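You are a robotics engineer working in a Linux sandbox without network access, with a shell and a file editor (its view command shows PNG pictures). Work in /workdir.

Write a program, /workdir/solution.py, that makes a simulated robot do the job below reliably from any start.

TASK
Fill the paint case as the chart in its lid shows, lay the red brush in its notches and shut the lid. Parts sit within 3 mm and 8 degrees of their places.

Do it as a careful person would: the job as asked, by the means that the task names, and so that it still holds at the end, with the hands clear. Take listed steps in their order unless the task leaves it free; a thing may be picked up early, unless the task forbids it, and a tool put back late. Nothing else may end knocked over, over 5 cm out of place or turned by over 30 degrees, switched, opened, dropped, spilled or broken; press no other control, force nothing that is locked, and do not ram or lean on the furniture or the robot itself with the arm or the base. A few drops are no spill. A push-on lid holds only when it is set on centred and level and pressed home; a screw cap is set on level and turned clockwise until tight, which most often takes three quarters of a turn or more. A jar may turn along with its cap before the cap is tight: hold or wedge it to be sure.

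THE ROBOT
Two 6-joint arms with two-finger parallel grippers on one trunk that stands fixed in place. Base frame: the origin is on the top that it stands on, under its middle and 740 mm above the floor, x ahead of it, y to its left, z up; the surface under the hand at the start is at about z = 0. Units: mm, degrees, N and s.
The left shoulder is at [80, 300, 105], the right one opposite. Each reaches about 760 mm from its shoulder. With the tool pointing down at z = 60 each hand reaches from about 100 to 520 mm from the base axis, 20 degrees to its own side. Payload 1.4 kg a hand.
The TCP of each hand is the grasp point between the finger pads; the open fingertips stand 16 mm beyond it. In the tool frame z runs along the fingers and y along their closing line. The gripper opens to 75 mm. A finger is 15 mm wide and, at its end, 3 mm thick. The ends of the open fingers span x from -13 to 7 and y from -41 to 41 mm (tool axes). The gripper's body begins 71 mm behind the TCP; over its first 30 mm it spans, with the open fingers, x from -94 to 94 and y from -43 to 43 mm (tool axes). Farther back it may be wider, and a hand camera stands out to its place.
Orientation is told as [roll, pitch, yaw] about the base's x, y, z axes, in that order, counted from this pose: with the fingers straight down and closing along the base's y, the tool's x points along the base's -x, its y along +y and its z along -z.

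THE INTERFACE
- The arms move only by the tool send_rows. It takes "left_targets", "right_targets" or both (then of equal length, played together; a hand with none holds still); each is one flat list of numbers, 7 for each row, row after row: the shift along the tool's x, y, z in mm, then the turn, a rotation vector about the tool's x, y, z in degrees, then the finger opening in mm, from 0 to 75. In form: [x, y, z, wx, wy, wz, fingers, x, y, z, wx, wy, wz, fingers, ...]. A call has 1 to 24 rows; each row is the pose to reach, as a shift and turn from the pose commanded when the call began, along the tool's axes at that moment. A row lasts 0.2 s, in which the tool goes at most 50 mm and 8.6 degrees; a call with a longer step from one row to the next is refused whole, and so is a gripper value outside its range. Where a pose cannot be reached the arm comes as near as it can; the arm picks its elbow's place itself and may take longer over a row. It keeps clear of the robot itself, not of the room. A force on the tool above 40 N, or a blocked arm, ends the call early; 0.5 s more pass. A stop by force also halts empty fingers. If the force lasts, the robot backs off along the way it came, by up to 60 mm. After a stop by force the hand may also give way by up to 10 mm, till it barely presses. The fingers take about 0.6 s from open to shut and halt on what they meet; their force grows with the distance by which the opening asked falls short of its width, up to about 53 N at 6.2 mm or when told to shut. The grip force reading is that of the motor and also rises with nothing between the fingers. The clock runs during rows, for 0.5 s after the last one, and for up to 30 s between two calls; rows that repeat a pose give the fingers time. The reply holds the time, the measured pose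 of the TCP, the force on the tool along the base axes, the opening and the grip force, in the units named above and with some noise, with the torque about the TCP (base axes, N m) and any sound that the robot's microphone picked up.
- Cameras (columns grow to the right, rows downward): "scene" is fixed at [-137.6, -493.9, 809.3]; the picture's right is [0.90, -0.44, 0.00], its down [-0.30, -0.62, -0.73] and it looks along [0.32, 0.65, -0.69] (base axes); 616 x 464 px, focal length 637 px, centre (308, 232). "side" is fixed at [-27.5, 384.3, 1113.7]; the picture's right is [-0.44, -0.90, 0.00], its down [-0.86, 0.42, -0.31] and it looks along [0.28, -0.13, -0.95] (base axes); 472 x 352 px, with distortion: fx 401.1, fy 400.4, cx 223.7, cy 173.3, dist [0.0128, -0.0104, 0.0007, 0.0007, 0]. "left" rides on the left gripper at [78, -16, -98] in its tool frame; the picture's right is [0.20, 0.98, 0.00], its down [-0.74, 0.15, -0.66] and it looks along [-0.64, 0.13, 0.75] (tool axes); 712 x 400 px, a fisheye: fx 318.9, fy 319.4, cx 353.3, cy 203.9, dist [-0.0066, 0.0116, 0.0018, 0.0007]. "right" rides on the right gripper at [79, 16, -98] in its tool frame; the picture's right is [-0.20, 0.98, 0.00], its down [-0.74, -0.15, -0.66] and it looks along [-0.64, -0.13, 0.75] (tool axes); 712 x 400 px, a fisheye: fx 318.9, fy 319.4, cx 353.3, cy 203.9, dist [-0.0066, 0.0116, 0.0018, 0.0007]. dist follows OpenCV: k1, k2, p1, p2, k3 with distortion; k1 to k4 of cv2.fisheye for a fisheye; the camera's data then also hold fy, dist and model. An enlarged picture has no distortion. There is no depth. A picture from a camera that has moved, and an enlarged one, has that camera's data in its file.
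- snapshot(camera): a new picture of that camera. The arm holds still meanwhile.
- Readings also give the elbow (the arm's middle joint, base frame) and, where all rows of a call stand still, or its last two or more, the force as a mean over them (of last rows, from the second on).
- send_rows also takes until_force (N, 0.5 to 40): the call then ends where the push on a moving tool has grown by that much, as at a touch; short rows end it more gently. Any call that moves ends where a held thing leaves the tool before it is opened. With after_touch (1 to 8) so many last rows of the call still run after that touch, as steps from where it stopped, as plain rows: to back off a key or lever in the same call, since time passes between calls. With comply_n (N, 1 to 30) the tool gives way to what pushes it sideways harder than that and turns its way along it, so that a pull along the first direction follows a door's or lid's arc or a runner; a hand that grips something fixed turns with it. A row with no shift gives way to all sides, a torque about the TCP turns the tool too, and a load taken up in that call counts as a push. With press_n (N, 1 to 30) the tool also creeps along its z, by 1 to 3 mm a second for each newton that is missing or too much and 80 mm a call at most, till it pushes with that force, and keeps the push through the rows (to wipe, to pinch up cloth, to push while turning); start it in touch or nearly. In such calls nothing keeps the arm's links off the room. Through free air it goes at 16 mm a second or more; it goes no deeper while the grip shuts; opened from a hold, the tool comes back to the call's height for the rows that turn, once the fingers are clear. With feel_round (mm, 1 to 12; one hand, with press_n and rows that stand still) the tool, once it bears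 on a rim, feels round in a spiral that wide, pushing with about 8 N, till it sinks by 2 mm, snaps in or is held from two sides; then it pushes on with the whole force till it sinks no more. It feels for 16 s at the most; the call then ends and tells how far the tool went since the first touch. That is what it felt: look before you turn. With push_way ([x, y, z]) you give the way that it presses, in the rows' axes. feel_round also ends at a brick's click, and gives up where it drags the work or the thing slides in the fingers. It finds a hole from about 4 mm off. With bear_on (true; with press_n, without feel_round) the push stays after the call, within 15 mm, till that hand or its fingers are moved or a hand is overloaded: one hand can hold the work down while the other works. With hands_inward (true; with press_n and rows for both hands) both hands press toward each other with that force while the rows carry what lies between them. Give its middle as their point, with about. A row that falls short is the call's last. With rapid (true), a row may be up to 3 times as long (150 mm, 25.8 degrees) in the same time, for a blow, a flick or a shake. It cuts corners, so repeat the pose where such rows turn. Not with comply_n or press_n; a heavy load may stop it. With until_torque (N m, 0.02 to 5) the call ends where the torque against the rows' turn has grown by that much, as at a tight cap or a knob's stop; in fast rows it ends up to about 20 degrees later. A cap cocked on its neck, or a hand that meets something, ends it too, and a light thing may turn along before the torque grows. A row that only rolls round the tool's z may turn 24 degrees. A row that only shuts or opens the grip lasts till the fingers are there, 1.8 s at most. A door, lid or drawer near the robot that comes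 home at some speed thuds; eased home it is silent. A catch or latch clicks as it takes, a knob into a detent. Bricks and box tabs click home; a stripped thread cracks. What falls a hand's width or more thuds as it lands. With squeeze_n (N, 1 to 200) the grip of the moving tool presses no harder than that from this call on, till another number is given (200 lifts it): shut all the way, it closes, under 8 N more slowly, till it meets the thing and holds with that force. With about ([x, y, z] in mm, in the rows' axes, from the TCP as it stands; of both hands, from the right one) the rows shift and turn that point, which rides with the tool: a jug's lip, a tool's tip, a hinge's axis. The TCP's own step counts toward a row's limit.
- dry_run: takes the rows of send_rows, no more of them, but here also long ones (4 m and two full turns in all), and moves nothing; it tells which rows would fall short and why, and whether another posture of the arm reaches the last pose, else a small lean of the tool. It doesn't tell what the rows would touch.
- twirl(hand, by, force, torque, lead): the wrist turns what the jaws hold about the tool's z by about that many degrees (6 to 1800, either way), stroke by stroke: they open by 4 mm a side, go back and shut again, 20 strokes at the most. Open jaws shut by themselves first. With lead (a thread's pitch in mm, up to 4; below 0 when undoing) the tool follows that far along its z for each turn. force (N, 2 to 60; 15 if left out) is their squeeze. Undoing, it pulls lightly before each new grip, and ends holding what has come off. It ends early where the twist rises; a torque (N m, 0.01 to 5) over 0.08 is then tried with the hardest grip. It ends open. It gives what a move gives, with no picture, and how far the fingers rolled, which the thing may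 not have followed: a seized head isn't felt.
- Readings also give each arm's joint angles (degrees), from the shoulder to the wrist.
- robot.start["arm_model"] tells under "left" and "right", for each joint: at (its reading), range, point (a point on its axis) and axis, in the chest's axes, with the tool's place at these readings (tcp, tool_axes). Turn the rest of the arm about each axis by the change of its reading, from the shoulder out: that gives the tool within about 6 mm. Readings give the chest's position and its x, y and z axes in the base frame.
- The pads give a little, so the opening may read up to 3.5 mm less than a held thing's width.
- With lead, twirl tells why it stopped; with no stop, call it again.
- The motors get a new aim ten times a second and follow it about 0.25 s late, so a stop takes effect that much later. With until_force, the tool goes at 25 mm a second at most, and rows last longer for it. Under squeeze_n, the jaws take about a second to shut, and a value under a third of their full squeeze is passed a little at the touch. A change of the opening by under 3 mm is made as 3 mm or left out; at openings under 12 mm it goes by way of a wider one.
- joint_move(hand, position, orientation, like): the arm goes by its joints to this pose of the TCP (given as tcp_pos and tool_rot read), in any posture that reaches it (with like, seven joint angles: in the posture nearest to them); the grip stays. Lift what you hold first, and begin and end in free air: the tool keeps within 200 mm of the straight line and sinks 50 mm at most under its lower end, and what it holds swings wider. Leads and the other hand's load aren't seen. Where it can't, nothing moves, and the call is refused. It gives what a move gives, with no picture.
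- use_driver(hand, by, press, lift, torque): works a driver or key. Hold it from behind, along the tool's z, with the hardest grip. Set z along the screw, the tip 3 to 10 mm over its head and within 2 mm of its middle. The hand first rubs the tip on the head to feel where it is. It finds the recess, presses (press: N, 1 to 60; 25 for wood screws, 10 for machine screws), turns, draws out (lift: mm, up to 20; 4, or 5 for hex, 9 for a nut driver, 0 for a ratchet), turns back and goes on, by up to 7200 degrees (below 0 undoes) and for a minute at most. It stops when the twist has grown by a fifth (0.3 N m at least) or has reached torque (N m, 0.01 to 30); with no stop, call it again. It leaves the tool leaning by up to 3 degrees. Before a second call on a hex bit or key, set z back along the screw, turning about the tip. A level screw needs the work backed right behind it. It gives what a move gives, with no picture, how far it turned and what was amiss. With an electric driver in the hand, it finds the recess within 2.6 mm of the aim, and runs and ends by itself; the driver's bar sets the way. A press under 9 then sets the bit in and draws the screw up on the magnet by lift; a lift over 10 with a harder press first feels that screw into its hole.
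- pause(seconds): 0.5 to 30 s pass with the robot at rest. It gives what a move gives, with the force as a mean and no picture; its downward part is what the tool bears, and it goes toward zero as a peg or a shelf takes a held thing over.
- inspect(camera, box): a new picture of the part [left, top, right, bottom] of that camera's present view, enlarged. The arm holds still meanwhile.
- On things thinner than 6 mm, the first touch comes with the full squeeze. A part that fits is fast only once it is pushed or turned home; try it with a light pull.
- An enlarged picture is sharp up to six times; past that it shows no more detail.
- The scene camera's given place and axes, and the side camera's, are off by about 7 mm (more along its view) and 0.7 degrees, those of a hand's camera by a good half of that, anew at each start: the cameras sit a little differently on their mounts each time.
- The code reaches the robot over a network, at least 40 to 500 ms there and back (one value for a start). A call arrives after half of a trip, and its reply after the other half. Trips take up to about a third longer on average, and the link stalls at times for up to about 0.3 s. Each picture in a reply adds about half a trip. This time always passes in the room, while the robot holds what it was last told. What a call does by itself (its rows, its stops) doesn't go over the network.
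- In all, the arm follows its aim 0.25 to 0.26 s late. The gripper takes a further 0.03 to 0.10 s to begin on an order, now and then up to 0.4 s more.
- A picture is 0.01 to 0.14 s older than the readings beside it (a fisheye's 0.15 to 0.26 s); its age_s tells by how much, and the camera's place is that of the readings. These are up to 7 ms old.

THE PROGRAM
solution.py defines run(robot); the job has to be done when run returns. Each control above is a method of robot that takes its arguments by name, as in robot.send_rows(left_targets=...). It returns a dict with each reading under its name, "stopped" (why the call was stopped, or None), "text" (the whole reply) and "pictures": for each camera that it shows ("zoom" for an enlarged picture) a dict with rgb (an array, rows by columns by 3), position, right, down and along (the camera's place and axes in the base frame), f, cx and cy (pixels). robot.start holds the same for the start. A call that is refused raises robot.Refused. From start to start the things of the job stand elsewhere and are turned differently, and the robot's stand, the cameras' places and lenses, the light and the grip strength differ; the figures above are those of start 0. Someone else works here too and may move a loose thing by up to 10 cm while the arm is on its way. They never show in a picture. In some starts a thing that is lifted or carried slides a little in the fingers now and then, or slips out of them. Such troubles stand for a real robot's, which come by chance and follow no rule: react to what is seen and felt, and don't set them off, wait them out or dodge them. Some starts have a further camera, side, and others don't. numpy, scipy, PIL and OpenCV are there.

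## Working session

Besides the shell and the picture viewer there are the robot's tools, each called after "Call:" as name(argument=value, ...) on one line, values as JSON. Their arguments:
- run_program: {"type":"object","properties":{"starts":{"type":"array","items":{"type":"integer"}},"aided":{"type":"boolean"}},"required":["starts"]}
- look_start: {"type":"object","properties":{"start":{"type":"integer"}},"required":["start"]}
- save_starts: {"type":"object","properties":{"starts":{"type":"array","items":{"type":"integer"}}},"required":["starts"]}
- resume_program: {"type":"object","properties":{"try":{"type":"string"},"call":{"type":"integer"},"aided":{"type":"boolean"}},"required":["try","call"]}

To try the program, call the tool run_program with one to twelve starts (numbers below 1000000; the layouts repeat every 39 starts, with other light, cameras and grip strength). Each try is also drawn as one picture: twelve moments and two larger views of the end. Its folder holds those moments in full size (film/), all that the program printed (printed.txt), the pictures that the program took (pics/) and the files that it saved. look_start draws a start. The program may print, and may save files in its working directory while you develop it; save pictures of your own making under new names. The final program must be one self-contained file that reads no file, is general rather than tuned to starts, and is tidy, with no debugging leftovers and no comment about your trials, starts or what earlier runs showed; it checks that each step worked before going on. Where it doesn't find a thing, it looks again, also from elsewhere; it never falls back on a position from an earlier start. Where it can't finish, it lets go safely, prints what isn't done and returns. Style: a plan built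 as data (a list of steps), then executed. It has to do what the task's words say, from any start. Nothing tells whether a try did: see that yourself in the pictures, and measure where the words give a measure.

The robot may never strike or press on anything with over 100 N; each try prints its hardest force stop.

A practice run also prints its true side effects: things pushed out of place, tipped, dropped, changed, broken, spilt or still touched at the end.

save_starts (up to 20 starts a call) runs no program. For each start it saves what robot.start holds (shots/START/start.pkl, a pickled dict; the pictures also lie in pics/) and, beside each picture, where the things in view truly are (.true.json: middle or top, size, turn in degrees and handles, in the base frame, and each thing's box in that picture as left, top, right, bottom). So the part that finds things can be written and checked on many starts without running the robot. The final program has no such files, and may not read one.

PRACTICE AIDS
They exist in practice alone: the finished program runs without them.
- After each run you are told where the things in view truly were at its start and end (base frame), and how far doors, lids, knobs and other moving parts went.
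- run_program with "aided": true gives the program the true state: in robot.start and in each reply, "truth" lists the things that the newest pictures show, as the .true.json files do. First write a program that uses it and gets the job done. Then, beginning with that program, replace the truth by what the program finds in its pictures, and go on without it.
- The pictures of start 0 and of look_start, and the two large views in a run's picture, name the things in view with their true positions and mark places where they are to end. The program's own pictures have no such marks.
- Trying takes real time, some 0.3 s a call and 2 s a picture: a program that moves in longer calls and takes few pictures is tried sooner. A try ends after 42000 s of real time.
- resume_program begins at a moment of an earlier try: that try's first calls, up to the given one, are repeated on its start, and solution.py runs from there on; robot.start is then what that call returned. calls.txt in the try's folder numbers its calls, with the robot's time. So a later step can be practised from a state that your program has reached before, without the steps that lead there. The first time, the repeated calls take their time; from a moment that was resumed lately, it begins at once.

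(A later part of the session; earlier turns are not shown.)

```bash
cd /workdir; cat src/47_find.py
```

```text
# ---------------------------------------------------------------------------
# Finding things in a picture
# ---------------------------------------------------------------------------

NEAR_STAGES = [moves(15, 3, 4, 2), moves(2, 1, 1, 1)]
FINE_STAGES = [moves(4, 4, 3, 3), moves(3, 1, 2, 1)]
ON_TABLE = (9, 9, 4, 3, 3, 6)
TABLE_SHADE, RIM_SHADE, PAINT_SHEEN, PAPER = 0.72, 1.0, 0.06, (1.02, 0.92, 0.86)
CLOSE = 3.2
LEANS = from_vector([(0, 0, 0, x, y, 0) for x, y in ((0, 0), (16, 0), (-16, 0), (0, 16), (0, -16))])


def reaches(picture, pose, slack):
    """Ever shorter search lengths (pixels) for a thing whose guess may be slack mm off."""
    first = max(3.0, slack * picture.sharpness(pose[:3, 3]))
    return (*np.geomspace(first, 2, 2 + int(2.2 * np.log(first / 2))), 2)


def level_frames(points, yaws=(0,)):
    return frame(rot(2, np.asarray(yaws, float))[None], np.asarray(points)[:, None]).reshape(-1, 4, 4)


def peaks(poses, values, least, apart, most):
    """The best poses that score at least so much and lie well apart."""
    values, best = values.copy(), []
    while len(best) < most and len(values) and values.max() >= least:
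        best.append(poses[values.argmax()])
        values[norm(poses[:, :2, 3] - best[-1][:2, 3]) < apart] = -np.inf
    return best


def scored(score, poses, batch=3000):
    return np.concatenate([score(poses[k:k + batch]) for k in range(0, len(poses), batch)] + [[]])


def fit_case(picture, guess, filled, lid, slack=3.0):
    """The case's fit near a guess, or None if the picture does not bear it out."""
    fit = fit_edges(picture, guess, lambda eye: case_edges(filled, lid, eye), reaches(picture, guess, slack), [9] * 6)
    if fit.share < 0.62 or fit.found < 70 or tilt_of(fit.pose) > 9 or abs(fit.pose[2, 3]) > 30:
        return None
    thing, solids = tray_marks(filled), CASE_SOLID + lid_blocks(HERE, lid) + seated_blocks(filled, 1.0)
    thing = thing[(thing[:, 3] != WOOD) | (unit(picture.eye(fit.pose) - thing[:, :3])[:, 2] > 0.5)]
    return fit if match(picture, fit.pose[None], thing, solids, 0.15)[0] > 0.45 else None


def find_case(picture, guesses, stages, filled, lid):
    """Search for the case from a set of level guesses."""
    thing, solids = tray_marks(filled), CASE_SOLID + lid_blocks(HERE, lid)[:1]
    thing = thing[in_sight(thing[:, :3], picture.eye(guesses[len(guesses) // 2]), seated_blocks(filled, 0.5))]

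    def score(poses):
        return likeness(picture, poses, thing, solids)[0]

    if len(guesses) > 300:
        guesses = guesses[np.argsort(scored(lambda poses: likeness(picture, poses, thing[::5])[0], guesses))[-300:]]
    starts = [*seek(score, guesses, stages, 4), *guesses[:len(guesses) == 1]]
    fits = [fit_case(picture, pose, filled, lid, 5.0) for pose in starts]
    return max(filter(None, fits), key=lambda fit: fit.found * fit.share, default=None)


def fit_pan(picture, guess, slack=3.0, spread=ON_TABLE):
    """A pan's fit near a guess, or None. White paint shows no edge, so it is also tried without."""
    for painted, least in ((True, 0.62), (False, 0.7)):
        fit = fit_edges(picture, guess, partial(pan_edges, painted=painted), reaches(picture, guess, slack), spread)
        if fit.share > least and fit.found > 22:
            return fit
    return None


def find_pans(picture, places):
    """Fits of the pans that stand upright on the table at any of these places."""
    def score(poses):
        return match(picture, poses, PAN_MARKS, PAN_SOLID)

    places = places[picture.shows(picture.pixels(places), 0) & (picture.sharpness(places) > 0.42)]
    poses = level_frames(places)
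    poses = poses[scored(lambda some: match(picture, some, BLOB_CORE), poses) > 0.5]
    poses = poses[scored(lambda some: match(picture, some, BLOB_RING), poses) > 0.45]
    poses = level_frames(poses[:, :3, 3], range(0, 180, 20))
    fits = []
    for pose in peaks(poses, scored(score, poses), 0.42, 26, 24):
        pose = seek(score, pose, [moves(3, 1.5, 12, 4)])[0]
        in_view = picture.shows(picture.pixels(apply(pose, loop(12, 18, PAN[2], 4)))).mean() > 0.7
        fit = fit_pan(picture, pose, 4.0) if in_view and score(pose[None])[0] > 0.52 else None
        if fit and score(fit.pose[None])[0] > 0.55:
            fits.append(fit)
    return fits


def even_patches(picture):
    """The pixels of each patch of even colour that is about as big as a face of a pan, and not bare table."""
    logs = np.log(cv2.GaussianBlur(picture.rgb, (0, 0), 1.0) + 10)
    slope = np.hypot(cv2.Sobel(logs, -1, 1, 0), cv2.Sobel(logs, -1, 0, 1)).max(-1) / 8
    for limit in (0.008, 0.016, 0.032):
        even = np.uint8((slope < limit) & (picture.hidden == 0))
        _, labels, stats, middles = cv2.connectedComponentsWithStats(even, connectivity=4)
        sharpness = picture.sharpness(picture.on_plane(middles, 20.0))
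        areas = stats[:, cv2.CC_STAT_AREA] / sharpness ** 2
        for k in np.flatnonzero((areas > 80) & (areas < 1500) & (sharpness > 0.8)):
            pixels = np.argwhere(labels == k)[:, ::-1]
            if picture.sample(pixels, picture.kinds[GREEN]).mean() < 0.7:
                yield pixels


def fallen_guesses(picture, support):
    """Frames of pans, any way up, whose upper faces would match a patch. support(point) is the height under them."""
    guesses = []
    for pixels in even_patches(picture):
        for stance in STANCES:
            size, middle = np.abs(stance[:3, :3]) @ PAN, picture.on_plane(pixels.mean(0), 20.0)
            floor = support(middle)
            if floor is None:
                break
            points = picture.on_plane(pixels, floor + size[2])
            centre, sides, angle = cv2.minAreaRect(np.float32(points[:, :2]))
            for yaw, seen in ((angle, sides), (angle + 90, sides[::-1])):
                short_by = size[:2] - seen - 2 / picture.sharpness(middle)
                guess = flat(*centre, yaw, floor) @ stance
                if np.abs(short_by - 2).max() < 5 and all(np.abs(guess - other).max() > 1 or norm(
                        guess[:3, 3] - other[:3, 3]) > 3 for other in guesses):
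                    guesses.append(guess)
    return guesses


def faces_match(picture, pose, colour):
    """The share of a pan's faces that is evenly white, or of the paint's colour where that should be."""
    eye, good, whole = picture.eye(pose) - PAN_MIDDLE, 0.0, 1e-9
    for normal in np.vstack([np.eye(3), -np.eye(3)]):
        slant = unit(eye - normal * PAN / 2) @ normal
        pixels = picture.pixels(apply(pose, PAN_MIDDLE + grid(*(
            [side * size / 2] if side else np.linspace(2.2 - size / 2, size / 2 - 2.2, int(size / 2.5))
            for side, size in zip(normal, PAN)))))
        rgb = picture.sample(pixels[picture.shows(pixels)]) + 3
        if slant > 0.1 and len(rgb):
            green, warm = tints(rgb)
            like = (np.abs(green - 0.05) < 0.24) & (np.abs(warm - 0.2) < 0.42)
            if normal[2] == 1:
                like = colour_gap(rgb * colour.sum() / rgb.sum(1, keepdims=True), colour) < 4
            good += slant * np.sum(like & (norm(np.log(rgb / np.median(rgb, 0))) < 0.4))
            whole += slant * len(rgb)
    return good / whole


def find_fallen_pans(picture, support, colour):
    """Rated frames of the pans that lie or lean any way up and may be of this colour, best first."""
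    found, edges = [], partial(pan_edges, painted=not is_white(colour))
    for guess in fallen_guesses(picture, support):
        middle = shift(*apply(guess, PAN_MIDDLE))
        for lean in middle @ LEANS @ inv(middle) @ guess:
            fit = fit_edges(picture, lean, edges, reaches(picture, lean, 3.5), (10, 10, 10, 8, 8, 8))
            facing = unit(picture.eye(fit.pose) - PAN_MIDDLE)[2]
            if fit.share > 0.65 and fit.found > 60 and abs(facing) > 0.2:
                found.append((fit.share * faces_match(picture, fit.pose, colour) ** 2 + 0.15 * (facing > 0), fit.pose))
    return sorted(found, key=lambda rated: -rated[0])


def find_lodged_pan(picture, case, seat):
    """The frame, in the case's, of a pan in or on the rim of a well, or None."""
    def edges(guess, painted):
        def above_tray(eye):
            rows = pan_edges(eye, painted)
            return rows[apply(guess, rows[:, :3])[:, 2] > TRAY_Z + 3]
        return above_tray

    leans = [(0, 0, 0, 0, 0, 0), (0, 0, 5, 0, 0, 0)] + [v for s in (1, -1) for v in (
        (0, 0, 2.5, 8 * s, 0, 0), (0, 0, 2.5, 0, 12 * s, 0))]
    for painted in (True, False):
        fits = [fit_edges(picture, case @ guess, edges(guess, painted), reaches(picture, case @ guess, 1.5),
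                          (2, 2, 2, 3, 3, 3)) for guess in seat @ from_vector(leans)]
        best = max(fits, key=lambda fit: fit.share + 0.08 * (fit is fits[0]))
        if best.share > 0.6 and best.found > 15:
            return inv(case) @ best.pose
    return None


def sits(pan, seat):
    off = inv(seat) @ pan
    return norm(off[:2, 3]) < 2.6 and off[2, 3] < 1.8 and tilt_of(off) < 5


def fit_brush(picture, guess, slack=4.0, height_spread=2.0):
    spread = (9, 9, height_spread, 0.1, height_spread / 2, 6)
    fit = fit_edges(picture, guess, brush_edges, np.repeat(reaches(picture, guess, slack), 2), spread)
    return fit if fit.share > 0.58 and fit.found > 20 else None


def find_brush(picture, height):
    """The fit of a brush that lies level at about this height, or None."""
    def score(poses):
        return match(picture, poses, BRUSH_MARKS, least=0.8)

    places = picture.on_plane(np.argwhere((picture.kinds[RED] > 0.7) & (picture.hidden == 0))[:, ::-1], height)
    places = np.unique(np.round(places[picture.sharpness(places) > 0.42] / (5, 5, 0.5)) * (5, 5, 0.5), axis=0)
    poses, fits = level_frames(places, range(0, 360, 6)) @ shift((BRUSH_HALF - FERRULE[0]) / 2), []
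    for pose in peaks(poses, scored(score, poses), 0.45, 60, 2):
        for guess in (pose, pose @ flat(FERRULE[0] - BRUSH_HALF, 0, 180)):
            fit = fit_brush(picture, seek(score, guess, [moves(5, 1, 4, 1)])[0])
            fits += [(score(fit.pose[None])[0] + fit.share, fit)] if fit else []
    rating, fit = max(fits, key=lambda rated: rated[0], default=(0, None))
    return fit if rating > 1.35 else None


def find_shut_case(picture, guess):
    """The fit of the case with its lid down, or None."""
    guess = seek(lambda poses: likeness(picture, poses, SHUT_MARKS)[0], guess, [moves(40, 4, 9, 3), moves(3, 1, 2, 1)])[0]
    fit = fit_edges(picture, guess, shut_edges, reaches(picture, guess, 6), (9, 9, 2, 1, 1, 5))
    covered = match(picture, fit.pose[None], SHUT_MARKS[SHUT_MARKS[:, 3] == WOOD], least=0.3)[0] > 0.7
    return fit if covered and fit.share > 0.65 and fit.found > 30 and tilt_of(fit.pose) < 3 else None


def colour_at(picture, points, least=0.5):
    """The median colour at those of the points that the picture shows, if enough of them."""
    pixels = picture.pixels(points)
    shown = picture.shows(pixels)
    return np.median(picture.sample(pixels[shown]), 0) if shown.mean() >= least else None


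def pan_colour(picture, pose):
    """The paint's colour as it would be on white paper, judged by the pan's white rim or else by the table round it."""
    paint = colour_at(picture, apply(pose, grid(np.linspace(-6, 6, 5), np.linspace(-11, 11, 7), (PAN[2],))))
    if picture.sharpness(pose[:3, 3]) > CLOSE:
        rim = picture.pixels(apply(pose, loop(11.2, 17.2, PAINT_Z[0], 1)))
        rim = picture.sample(rim[picture.shows(rim)])
        return None if paint is None or len(rim) < 40 else paint / np.percentile(rim[:, 1], 70) * RIM_SHADE - PAINT_SHEEN
    pixels = picture.pixels(apply(level(pose), np.vstack([loop(12 + d, 18 + d, 0, 5) for d in (10, 18)])))
    pixels = pixels[picture.shows(pixels) & (picture.sample(pixels, picture.kinds[GREEN]) > 0.7)]
    if paint is None or len(pixels) < 8:
        return None
    return paint / np.percentile(picture.sample(pixels)[:, 1], 65) * TABLE_SHADE - PAINT_SHEEN


def swatch_colour(picture, case, k):
    """A swatch's colour against that of the paper beside it."""
    swatch = lid_frame(case, LID_OPEN) @ shift(*SWATCHES[k])
    if unit(picture.eye(swatch))[2] > -0.4:
        return None
    ink = colour_at(picture, apply(swatch, grid(np.linspace(-7, 7, 5), np.linspace(-11, 11, 7), (0,))), 0.7)
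    paper = colour_at(picture, apply(swatch, grid((-17.5, 17.5), np.linspace(-12, 12, 7), (0,))))
    if ink is None or paper is None or abs(tints(paper)[0]) > 0.2 or paper[1] < 50:
        return None
    return ink / paper * PAPER
```

```bash
cd /workdir; cat src/52_parts.py src/55_scene.py
```

```text
# ---------------------------------------------------------------------------
# The parts that are moved
# ---------------------------------------------------------------------------

def colour_gap(a, b, shade=0.28):
    """How unlike two colours are, in standard deviations; shade may dim either by a share, and gloss may pale it."""
    a, b = np.broadcast_arrays(np.maximum(a, 0) + 0.1, np.maximum(b, 0) + 0.1)
    middle = np.sqrt(a * b)
    causes = np.stack([(1 - 0.1 / middle) * np.asarray(shade)[..., None], 0.055 / middle], -1)
    spread = causes @ np.swapaxes(causes, -1, -2) + np.eye(3) * (0.035 + 0.008 / middle[..., None]) ** 2
    d = np.log(a / b)[..., None]
    return np.sqrt((d * np.linalg.solve(spread, d)).sum((-1, -2)))


def is_white(colour):
    return colour.min() > 0.68


def best_colour(readings):
    """The median of (sharpness, colour) readings, in which the sharp ones count most."""
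    weights, colours = np.array([sharpness ** 2 for sharpness, _ in readings]), np.array([c for _, c in readings])
    return colours[np.argmin(norm(colours[:, None] - colours) @ weights)]


@dataclass
class Grip:
    """tool is the tool's frame in a part's as the fingers come down, squared that after the pads have turned the part."""
    tool: np.ndarray
    squared: np.ndarray
    width: float
    opening: float
    liking: float


@cache
def grip_frame(heading, pitch, lowest, aside=0.0, lean=0.0):
    """A tool frame with the pads' ends over the origin, or aside of it, and the fingers' lowest corner at a height."""
    r = rot(2, heading) @ rot(0, lean) @ rot(1, pitch) @ TOOL_DOWN
    corners = np.array([(TIP_FRONT, 0, TIP_Z), (TIP_BACK, 0, TIP_Z), (-13, 0, 6)]) @ r.T
    x, y, _ = r @ (-1, 0, 12) + rot(2, heading) @ (aside, 0, 0)
    return frame(r, (-x, -y, lowest - corners[:, 2].min()))


GAPE, NARROW_GAPE = 16.0, 7.0
PITCHES = (-60, -50, -40, -30, -20, -10, 0, 10, 20, 30, 40)


@dataclass(eq=False)
class Pan:
    """pose is None while a hand holds it; doubt tells how far off it may be."""
    pose: np.ndarray
    doubt: float
    readings: list = field(default_factory=list)

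    NAME, SQUEEZE, MIDDLE, LYING_Z, LET_GO_Z = "pan", 30, (0, 0, PAN[2] / 2), 0.0, 0.0
    SIDES = ((0, PAN[1], 0.0), (180, PAN[1], 0.0), (90, PAN[0], -2.0), (270, PAN[0], -2.0))
    BALLS = balls(grid((-12, 0, 12), (-18, 0, 18), (0, 15)), 0)
    block, edges = staticmethod(pan_block), staticmethod(pan_edges)

    @property
    def colour(self):
        return best_colour(self.readings)

    @property
    def seen_closely(self):
        return any(sharpness > CLOSE for sharpness, _ in self.readings)

    def grips(self, z):
        lowest, gape = (7.0, GAPE) if z < 1.5 else (8.5, NARROW_GAPE)
        return [Grip(*[grip_frame(heading, pitch, lowest)] * 2, width, width + gape, liking - 0.06 * abs(pitch - 5))
                for heading, width, liking in self.SIDES for pitch in PITCHES]

    def makeshift_grips(self):
        """Off-centre, leaning and skew grips, good enough to get a pan out of a tight place."""
        ways = [way for way in itertools.product((0, 1, -1), repeat=3) if not (way[0] and way[2])]
        return [Grip(grip_frame(heading + 20 * skew, pitch, 7.0, aside * (15 - width / 4), lean * 380 / width),
                     grip_frame(heading, pitch, 7.0), width, width + 10 + 8 * abs(skew),
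                     -2 - 0.04 * abs(pitch) - abs(aside) - 1.2 * abs(lean) - 1.5 * abs(skew))
                for heading, width, _ in self.SIDES for pitch in PITCHES for aside, lean, skew in ways]

    def locate(self, picture):
        guess = seek(lambda poses: likeness(picture, poses, PAN_MARKS, PAN_SOLID)[0], self.pose,
                     [moves(9, 3, 10, 5), moves(2, 1, 4, 2)])[0] if self.pose[2, 3] < 1.5 else self.pose
        return fit_pan(picture, guess, 2.5, (5, 5, 5, 4, 4, 4))


@dataclass(eq=False)
class Brush:
    """Its x runs from the middle toward the bristles."""
    pose: np.ndarray
    doubt: float

    NAME, SQUEEZE, MIDDLE, LYING_Z, LET_GO_Z = "brush", 20, (0, 0, 0), BRUSH_RADIUS, BRUSH_RADIUS + 1.5
    BALLS = balls(line((-74, 0, 0), (74, 0, 0), 12), BRUSH_RADIUS)
    block, edges = staticmethod(brush_block), staticmethod(brush_edges)

    def grips(self, z, places=(-15, 0, 15)):
        """Being round, it can be taken off its rest by leaning fingers."""
        lowest, width = -min(5.0, z - 0.8), 2 * BRUSH_RADIUS
        opening = width + (NARROW_GAPE if z == LAID_Z else GAPE)
        squares = [(shift(x) @ grip_frame(heading, pitch, lowest), -0.06 * abs(pitch) - 0.1 * abs(x))
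                   for heading in (0, 180) for pitch in PITCHES for x in places]
        return [Grip(frame(rot(0, lean)) @ square, square, width, opening + abs(lean) / 6, liking - 0.12 * abs(lean))
                for square, liking in squares for lean in ((0, 17, -17, 34, -34) if z == REST_Z else (0,))]

    def makeshift_grips(self):
        return self.grips(self.pose[2, 3], (-24, 24))

    def locate(self, picture):
        guesses = [seek(lambda poses: likeness(picture, poses, BRUSH_MARKS)[0], picture.at_height(self.pose, z),
                        [moves(12, 2, 6, 2), moves(2, 1, 1, 1)])[0] for z in (REST_Z, 11.0, BRUSH_RADIUS)]
        fits = [fit_brush(picture, guess, 4.5, 4.0) for guess in guesses]
        return max(filter(None, fits), key=lambda fit: fit.found * fit.share, default=None)


class Load:
    """A part in a hand. gripped is its frame in the tool's as the pads squared it, held that as last seen."""

    SLIPS = shift(z=12) @ from_vector(grid((0, -4, 4), (0,), (0, 4, 8), (0,), (0, -12, 12), (0,))) @ shift(z=-12)

    def __init__(self, part, seen, width):
        self.part, self.width = part, width
        self.closing = np.abs(seen[1, :3]) == np.abs(seen[1, :3]).max()
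        axis = seen[:3, :3] @ self.closing
        square = Rotation.from_rotvec(np.cross(axis * np.sign(axis[1]), (0, 1, 0))).as_matrix()
        self.gripped = self.held = frame(square @ seen[:3, :3], seen[:3, 3])
        self.held[1, 3] -= apply(self.held, part.MIDDLE)[1]

    def balls(self):
        return np.column_stack([apply(self.held, self.part.BALLS[:, :3]), self.part.BALLS[:, 3]])

    def find(self, picture, tool):
        """See how the part sits now. Between the pads it can only slide along them and turn about the closing line."""
        def fit(guess, slide, turn):
            spread = np.r_[np.where(self.closing, 0.4, slide), np.where(self.closing, turn, 0.7)]
            return fit_edges(picture, tool @ guess, self.part.edges, reaches(picture, tool, 2.0), spread)

        best = fit(self.gripped, 0.7, 1.0)
        if best.share < 0.8:
            slipped = max((fit(slip @ self.gripped, 3.0, 6.0) for slip in self.SLIPS), key=lambda f: f.found * f.share)
            dbg('  load %.2f/%d slipped %.2f/%d' % (best.share, best.shown, slipped.share, slipped.shown))  #D
            if slipped.found > 1.2 * best.found and slipped.share > 0.5:
                best, self.gripped = slipped, inv(tool) @ slipped.pose
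        if best.share < 0.42:
            raise Awkward(f"the {self.part.NAME} is not seen in the hand")
        self.held = inv(tool) @ best.pose


# ---------------------------------------------------------------------------
# What is known of the things
# ---------------------------------------------------------------------------

ALIKE = 3.6


class Scene:
    """The things on the table, kept up to date from each wide picture."""

    def __init__(self, trodden):
        self.table, self.trodden = Table(), trodden
        self.case, self.case_doubt, self.lid, self.seen_shut = None, np.inf, LID_OPEN, False
        self.swatches = [[] for _ in WELLS]
        self.pans, self.filled = [], {}
        self.brush, self.rest, self.brush_height, self.brush_laid = None, None, REST_Z, False

    def lid_blocks(self):
        return [] if self.case is None else lid_blocks(self.case, self.lid)

    def lying(self):
        """The loose parts that no hand holds."""
        return [part for part in self.pans + [self.brush] if part and part.pose is not None]

    def in_case(self, pose):
        return self.case is not None and (np.abs(apply(inv(self.case), pose[:3, 3])[:2]) < CASE_HALF).all()

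    def low_blocks(self, without=None):
        boxes = [part.block(part.pose) for part in self.lying() if part is not without]
        if self.case is not None:
            boxes += case_blocks(self.case) + notch_blocks(self.case)
            boxes += [pan_block(self.case @ SEATS[k]) for k in self.filled]
        return boxes + ([] if self.rest is None else rest_blocks(self.rest))

    def obstacles(self, without=None):
        """Till the case is found, its lid may stand anywhere."""
        lid = self.lid_blocks() or [block(HERE, (170, -900, 0), (900, 900, 175))]
        return self.low_blocks(without) + lid + [self.table]

    def complete(self):
        return self.brush and len(self.assignment()) + len(self.filled) == len(WELLS)

    def take_in(self, picture, arm=None):
        """Bring everything up to date from a wide picture. Gives the case's fit in it, or None."""
        case = self.track_case(picture, arm)
        self.track_pans(picture, arm)
        self.track_brush(picture)
        self.table.add(picture, self.lid_blocks())
        self.update_table()
        return case

    def update_table(self):
        lid = [] if self.case is None else lid_blocks(self.case, LID_OPEN)[:1]
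        self.table.update(self.low_blocks() + lid + self.trodden + FOOT_PLATES)

    def track_case(self, picture, arm):
        """Find the case in a picture, near where it was if that is known. Gives the fit or None."""
        if self.case is None:
            self.table.add(picture, [])
            places = Table.CELLS[::2, ::2][cv2.erode(np.uint8(~self.table.bare), disc(11))[::2, ::2] > 0]
            places = places[picture.shows(picture.pixels(places)) & (picture.sharpness(places) > 0.42)]
            places = places[(norm(places - (350, 0, 0)) < 420) & (places[:, 0] > 130)]
            guesses = level_frames(places, range(0, 360, 6))
            fit = find_case(picture, guesses, FINE_STAGES, self.filled, self.lid) if len(places) else None
        elif self.lid == 0:
            fit = find_shut_case(picture, self.case)
            self.seen_shut |= fit is not None
            if fit is None and find_case(picture, self.case[None], NEAR_STAGES, self.filled, LID_OPEN):
                self.lid = LID_OPEN
            return fit
        else:
            fit = self.refind_case(picture)
        if fit is None:
            return None
        if arm:
            arm.learn(picture, fit, is_case=True)
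        doubt = picture.doubt(fit.pose[:3, 3])
        if self.case is None or doubt < self.case_doubt + 8 or norm(fit.pose[:2, 3] - self.case[:2, 3]) > 1.5 * doubt:
            self.place_case(arm.reckoning.case if arm else fit.pose, doubt)
        for k, readings in enumerate(self.swatches if self.lid == LID_OPEN else []):
            colour = swatch_colour(picture, fit.pose, k)
            if colour is not None:
                readings.append((picture.sharpness(fit.pose[:3, 3]), colour))
        return fit

    def place_case(self, pose, doubt):
        """Parts that lie in the case go along with it."""
        case = level(pose)
        for part in self.lying():
            if self.in_case(part.pose):
                part.pose = case @ inv(self.case) @ part.pose
        self.case, self.case_doubt = case, doubt

    def take_up(self, part):
        part.pose = None
        self.brush_height = BRUSH_RADIUS if part is self.brush else self.brush_height

    def seat(self, pan, well):
        self.pans.remove(pan)
        self.filled[well] = pan

    def unseat(self, well, pose):
        """Count a well's pan as loose again; pose is in the case's frame."""
        self.pans.append(self.filled.pop(well))
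        self.pans[-1].pose = self.case @ pose

    def lose(self, part, pose):
        """Forget a part that has fallen at this pose, so that it is looked for."""
        self.pans = [pan for pan in self.pans if pan is not part]
        self.brush = None if part is self.brush else self.brush
        self.table.unseen[norm(Table.CELLS[..., :2] - pose[:2, 3]) < 90] = 1.0

    def refind_case(self, picture):
        tray = apply(self.case, grid(np.linspace(-110, 110, 7), (-60, -14, 42), (TRAY_Z,)))
        if (picture.shows(picture.pixels(tray)) & in_sight(tray, picture.pose[:3, 3], self.lid_blocks())).sum() < 4:
            return None
        near = find_case(picture, self.case[None], NEAR_STAGES, self.filled, self.lid)
        if near and near.share > 0.78:
            return near
        far = find_case(picture, self.case @ moves(120, 7, 30, 5), FINE_STAGES, self.filled, self.lid)
        return max(filter(None, (near, far)), key=lambda fit: fit.found * fit.share, default=None)

    def track_pans(self, picture, arm):
        """Merge the pans in a picture with the known ones; forget those in whose place it shows bare table."""
        places = Table.CELLS[40:-20, 30:-30].reshape(-1, 3)
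        if self.case is not None:
            places = places[case_blocks(self.case)[0].distance(places) > 8]
        sightings = []
        for fit in find_pans(picture, places):
            colour, doubt = pan_colour(picture, fit.pose), picture.doubt(fit.pose[:3, 3])
            if colour is not None and doubt < 45:
                sightings.append(Pan(level(fit.pose), doubt, [(picture.sharpness(fit.pose[:3, 3]), colour)]))
        lying = [pan for pan in self.pans if pan.pose is not None]
        costs = np.array([[norm(new.pose[:2, 3] - old.pose[:2, 3]) / (12 + new.doubt + old.doubt)
                           + colour_gap(new.colour, old.colour) / 5 for old in lying] for new in sightings])
        costs = np.minimum(costs.reshape(len(sightings), len(lying)), 1.4)
        pairs = [(sightings[i], lying[j]) for i, j in zip(*linear_sum_assignment(costs)) if costs[i, j] < 1.4]
        for new, old in pairs:
            old.readings += new.readings
            if new.doubt < old.doubt + 3:
                old.pose, old.doubt = new.pose, new.doubt
        met = [pan for pair in pairs for pan in pair]
        self.pans = [pan for pan in self.pans if pan in met or pan not in lying or not self.gone(picture, pan)]
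        self.pans += [pan for pan in sightings if pan not in met]

    @staticmethod
    def gone(picture, part):
        """Whether the picture shows bare table all over where a part should be."""
        place = part.pose[:3, 3] * (1, 1, 0)
        reach = 1 + picture.doubt(place) / 2
        pixels = picture.pixels(place + grid((-reach, 0, reach), (-reach, 0, reach), (8,)))
        return (picture.sharpness(place) > 0.6 and picture.shows(pixels, 12).all()
                and picture.sample(pixels, picture.kinds[GREEN]).mean() > 0.85)

    def track_brush(self, picture):
        """The brush is taken to lie on its rest till a hand has had it."""
        known = self.brush
        if self.brush_laid or known and known.pose is None:
            return
        fit = find_brush(picture, self.brush_height)
        if fit is None:
            self.brush = None if known and self.gone(picture, known) else known
            return
        pose = picture.at_height(fit.pose, LAID_Z if self.in_case(fit.pose) else self.brush_height)
        doubt = picture.doubt(pose[:3, 3])
        whole = picture.shows(picture.pixels(apply(pose, [(x, 0, 0) for x in (-BRUSH_HALF, *FERRULE)]))).all()
        if known is None or norm(pose[:2, 3] - known.pose[:2, 3]) > (15 + 2 * doubt if whole else 70) or (
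                whole and doubt < known.doubt + 3):
            self.brush = known or Brush(pose, doubt)
            self.brush.pose, self.brush.doubt = pose, doubt
            self.rest = level(pose) if pose[2, 3] == REST_Z else self.rest

    def assignment(self):
        """For each empty well whose colour has been found, the pan."""
        wells = [k for k, readings in enumerate(self.swatches) if readings and k not in self.filled]
        if not wells or not self.pans:
            return {}
        chart = np.array([best_colour(self.swatches[k]) for k in wells])
        shade = np.array([0.15 if pan.seen_closely else 0.28 for pan in self.pans])
        costs = np.minimum(colour_gap(chart[:, None], np.array([pan.colour for pan in self.pans]), shade), ALIKE)
        return {wells[i]: self.pans[j] for i, j in zip(*linear_sum_assignment(costs ** 2)) if costs[i, j] < ALIKE}

    def hiding_places(self):
        """Points on the table where something may still lie unseen, each with how likely that is."""
        weight = self.table.unseen * ~self.table.under(self.low_blocks() + FOOT_PLATES, 10)
        weight = cv2.erode(weight, disc(2))[::4, ::4]
        places = Table.CELLS[::4, ::4] + (0, 0, 8)
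        middle = (330, 0, 0) if self.case is None else self.case[:3, 3]
        weight = weight * ramp(norm(places - middle), 620, 380)
        weight *= ramp(np.minimum(*(norm(places - arm_base(side)) for side in SIDE)), 760, 640)
        weight *= np.where(self.table.at(self.table.to_edge, places) > 0, 1.0, 0.15)
        return places[weight > 0.01], weight[weight > 0.01]
```

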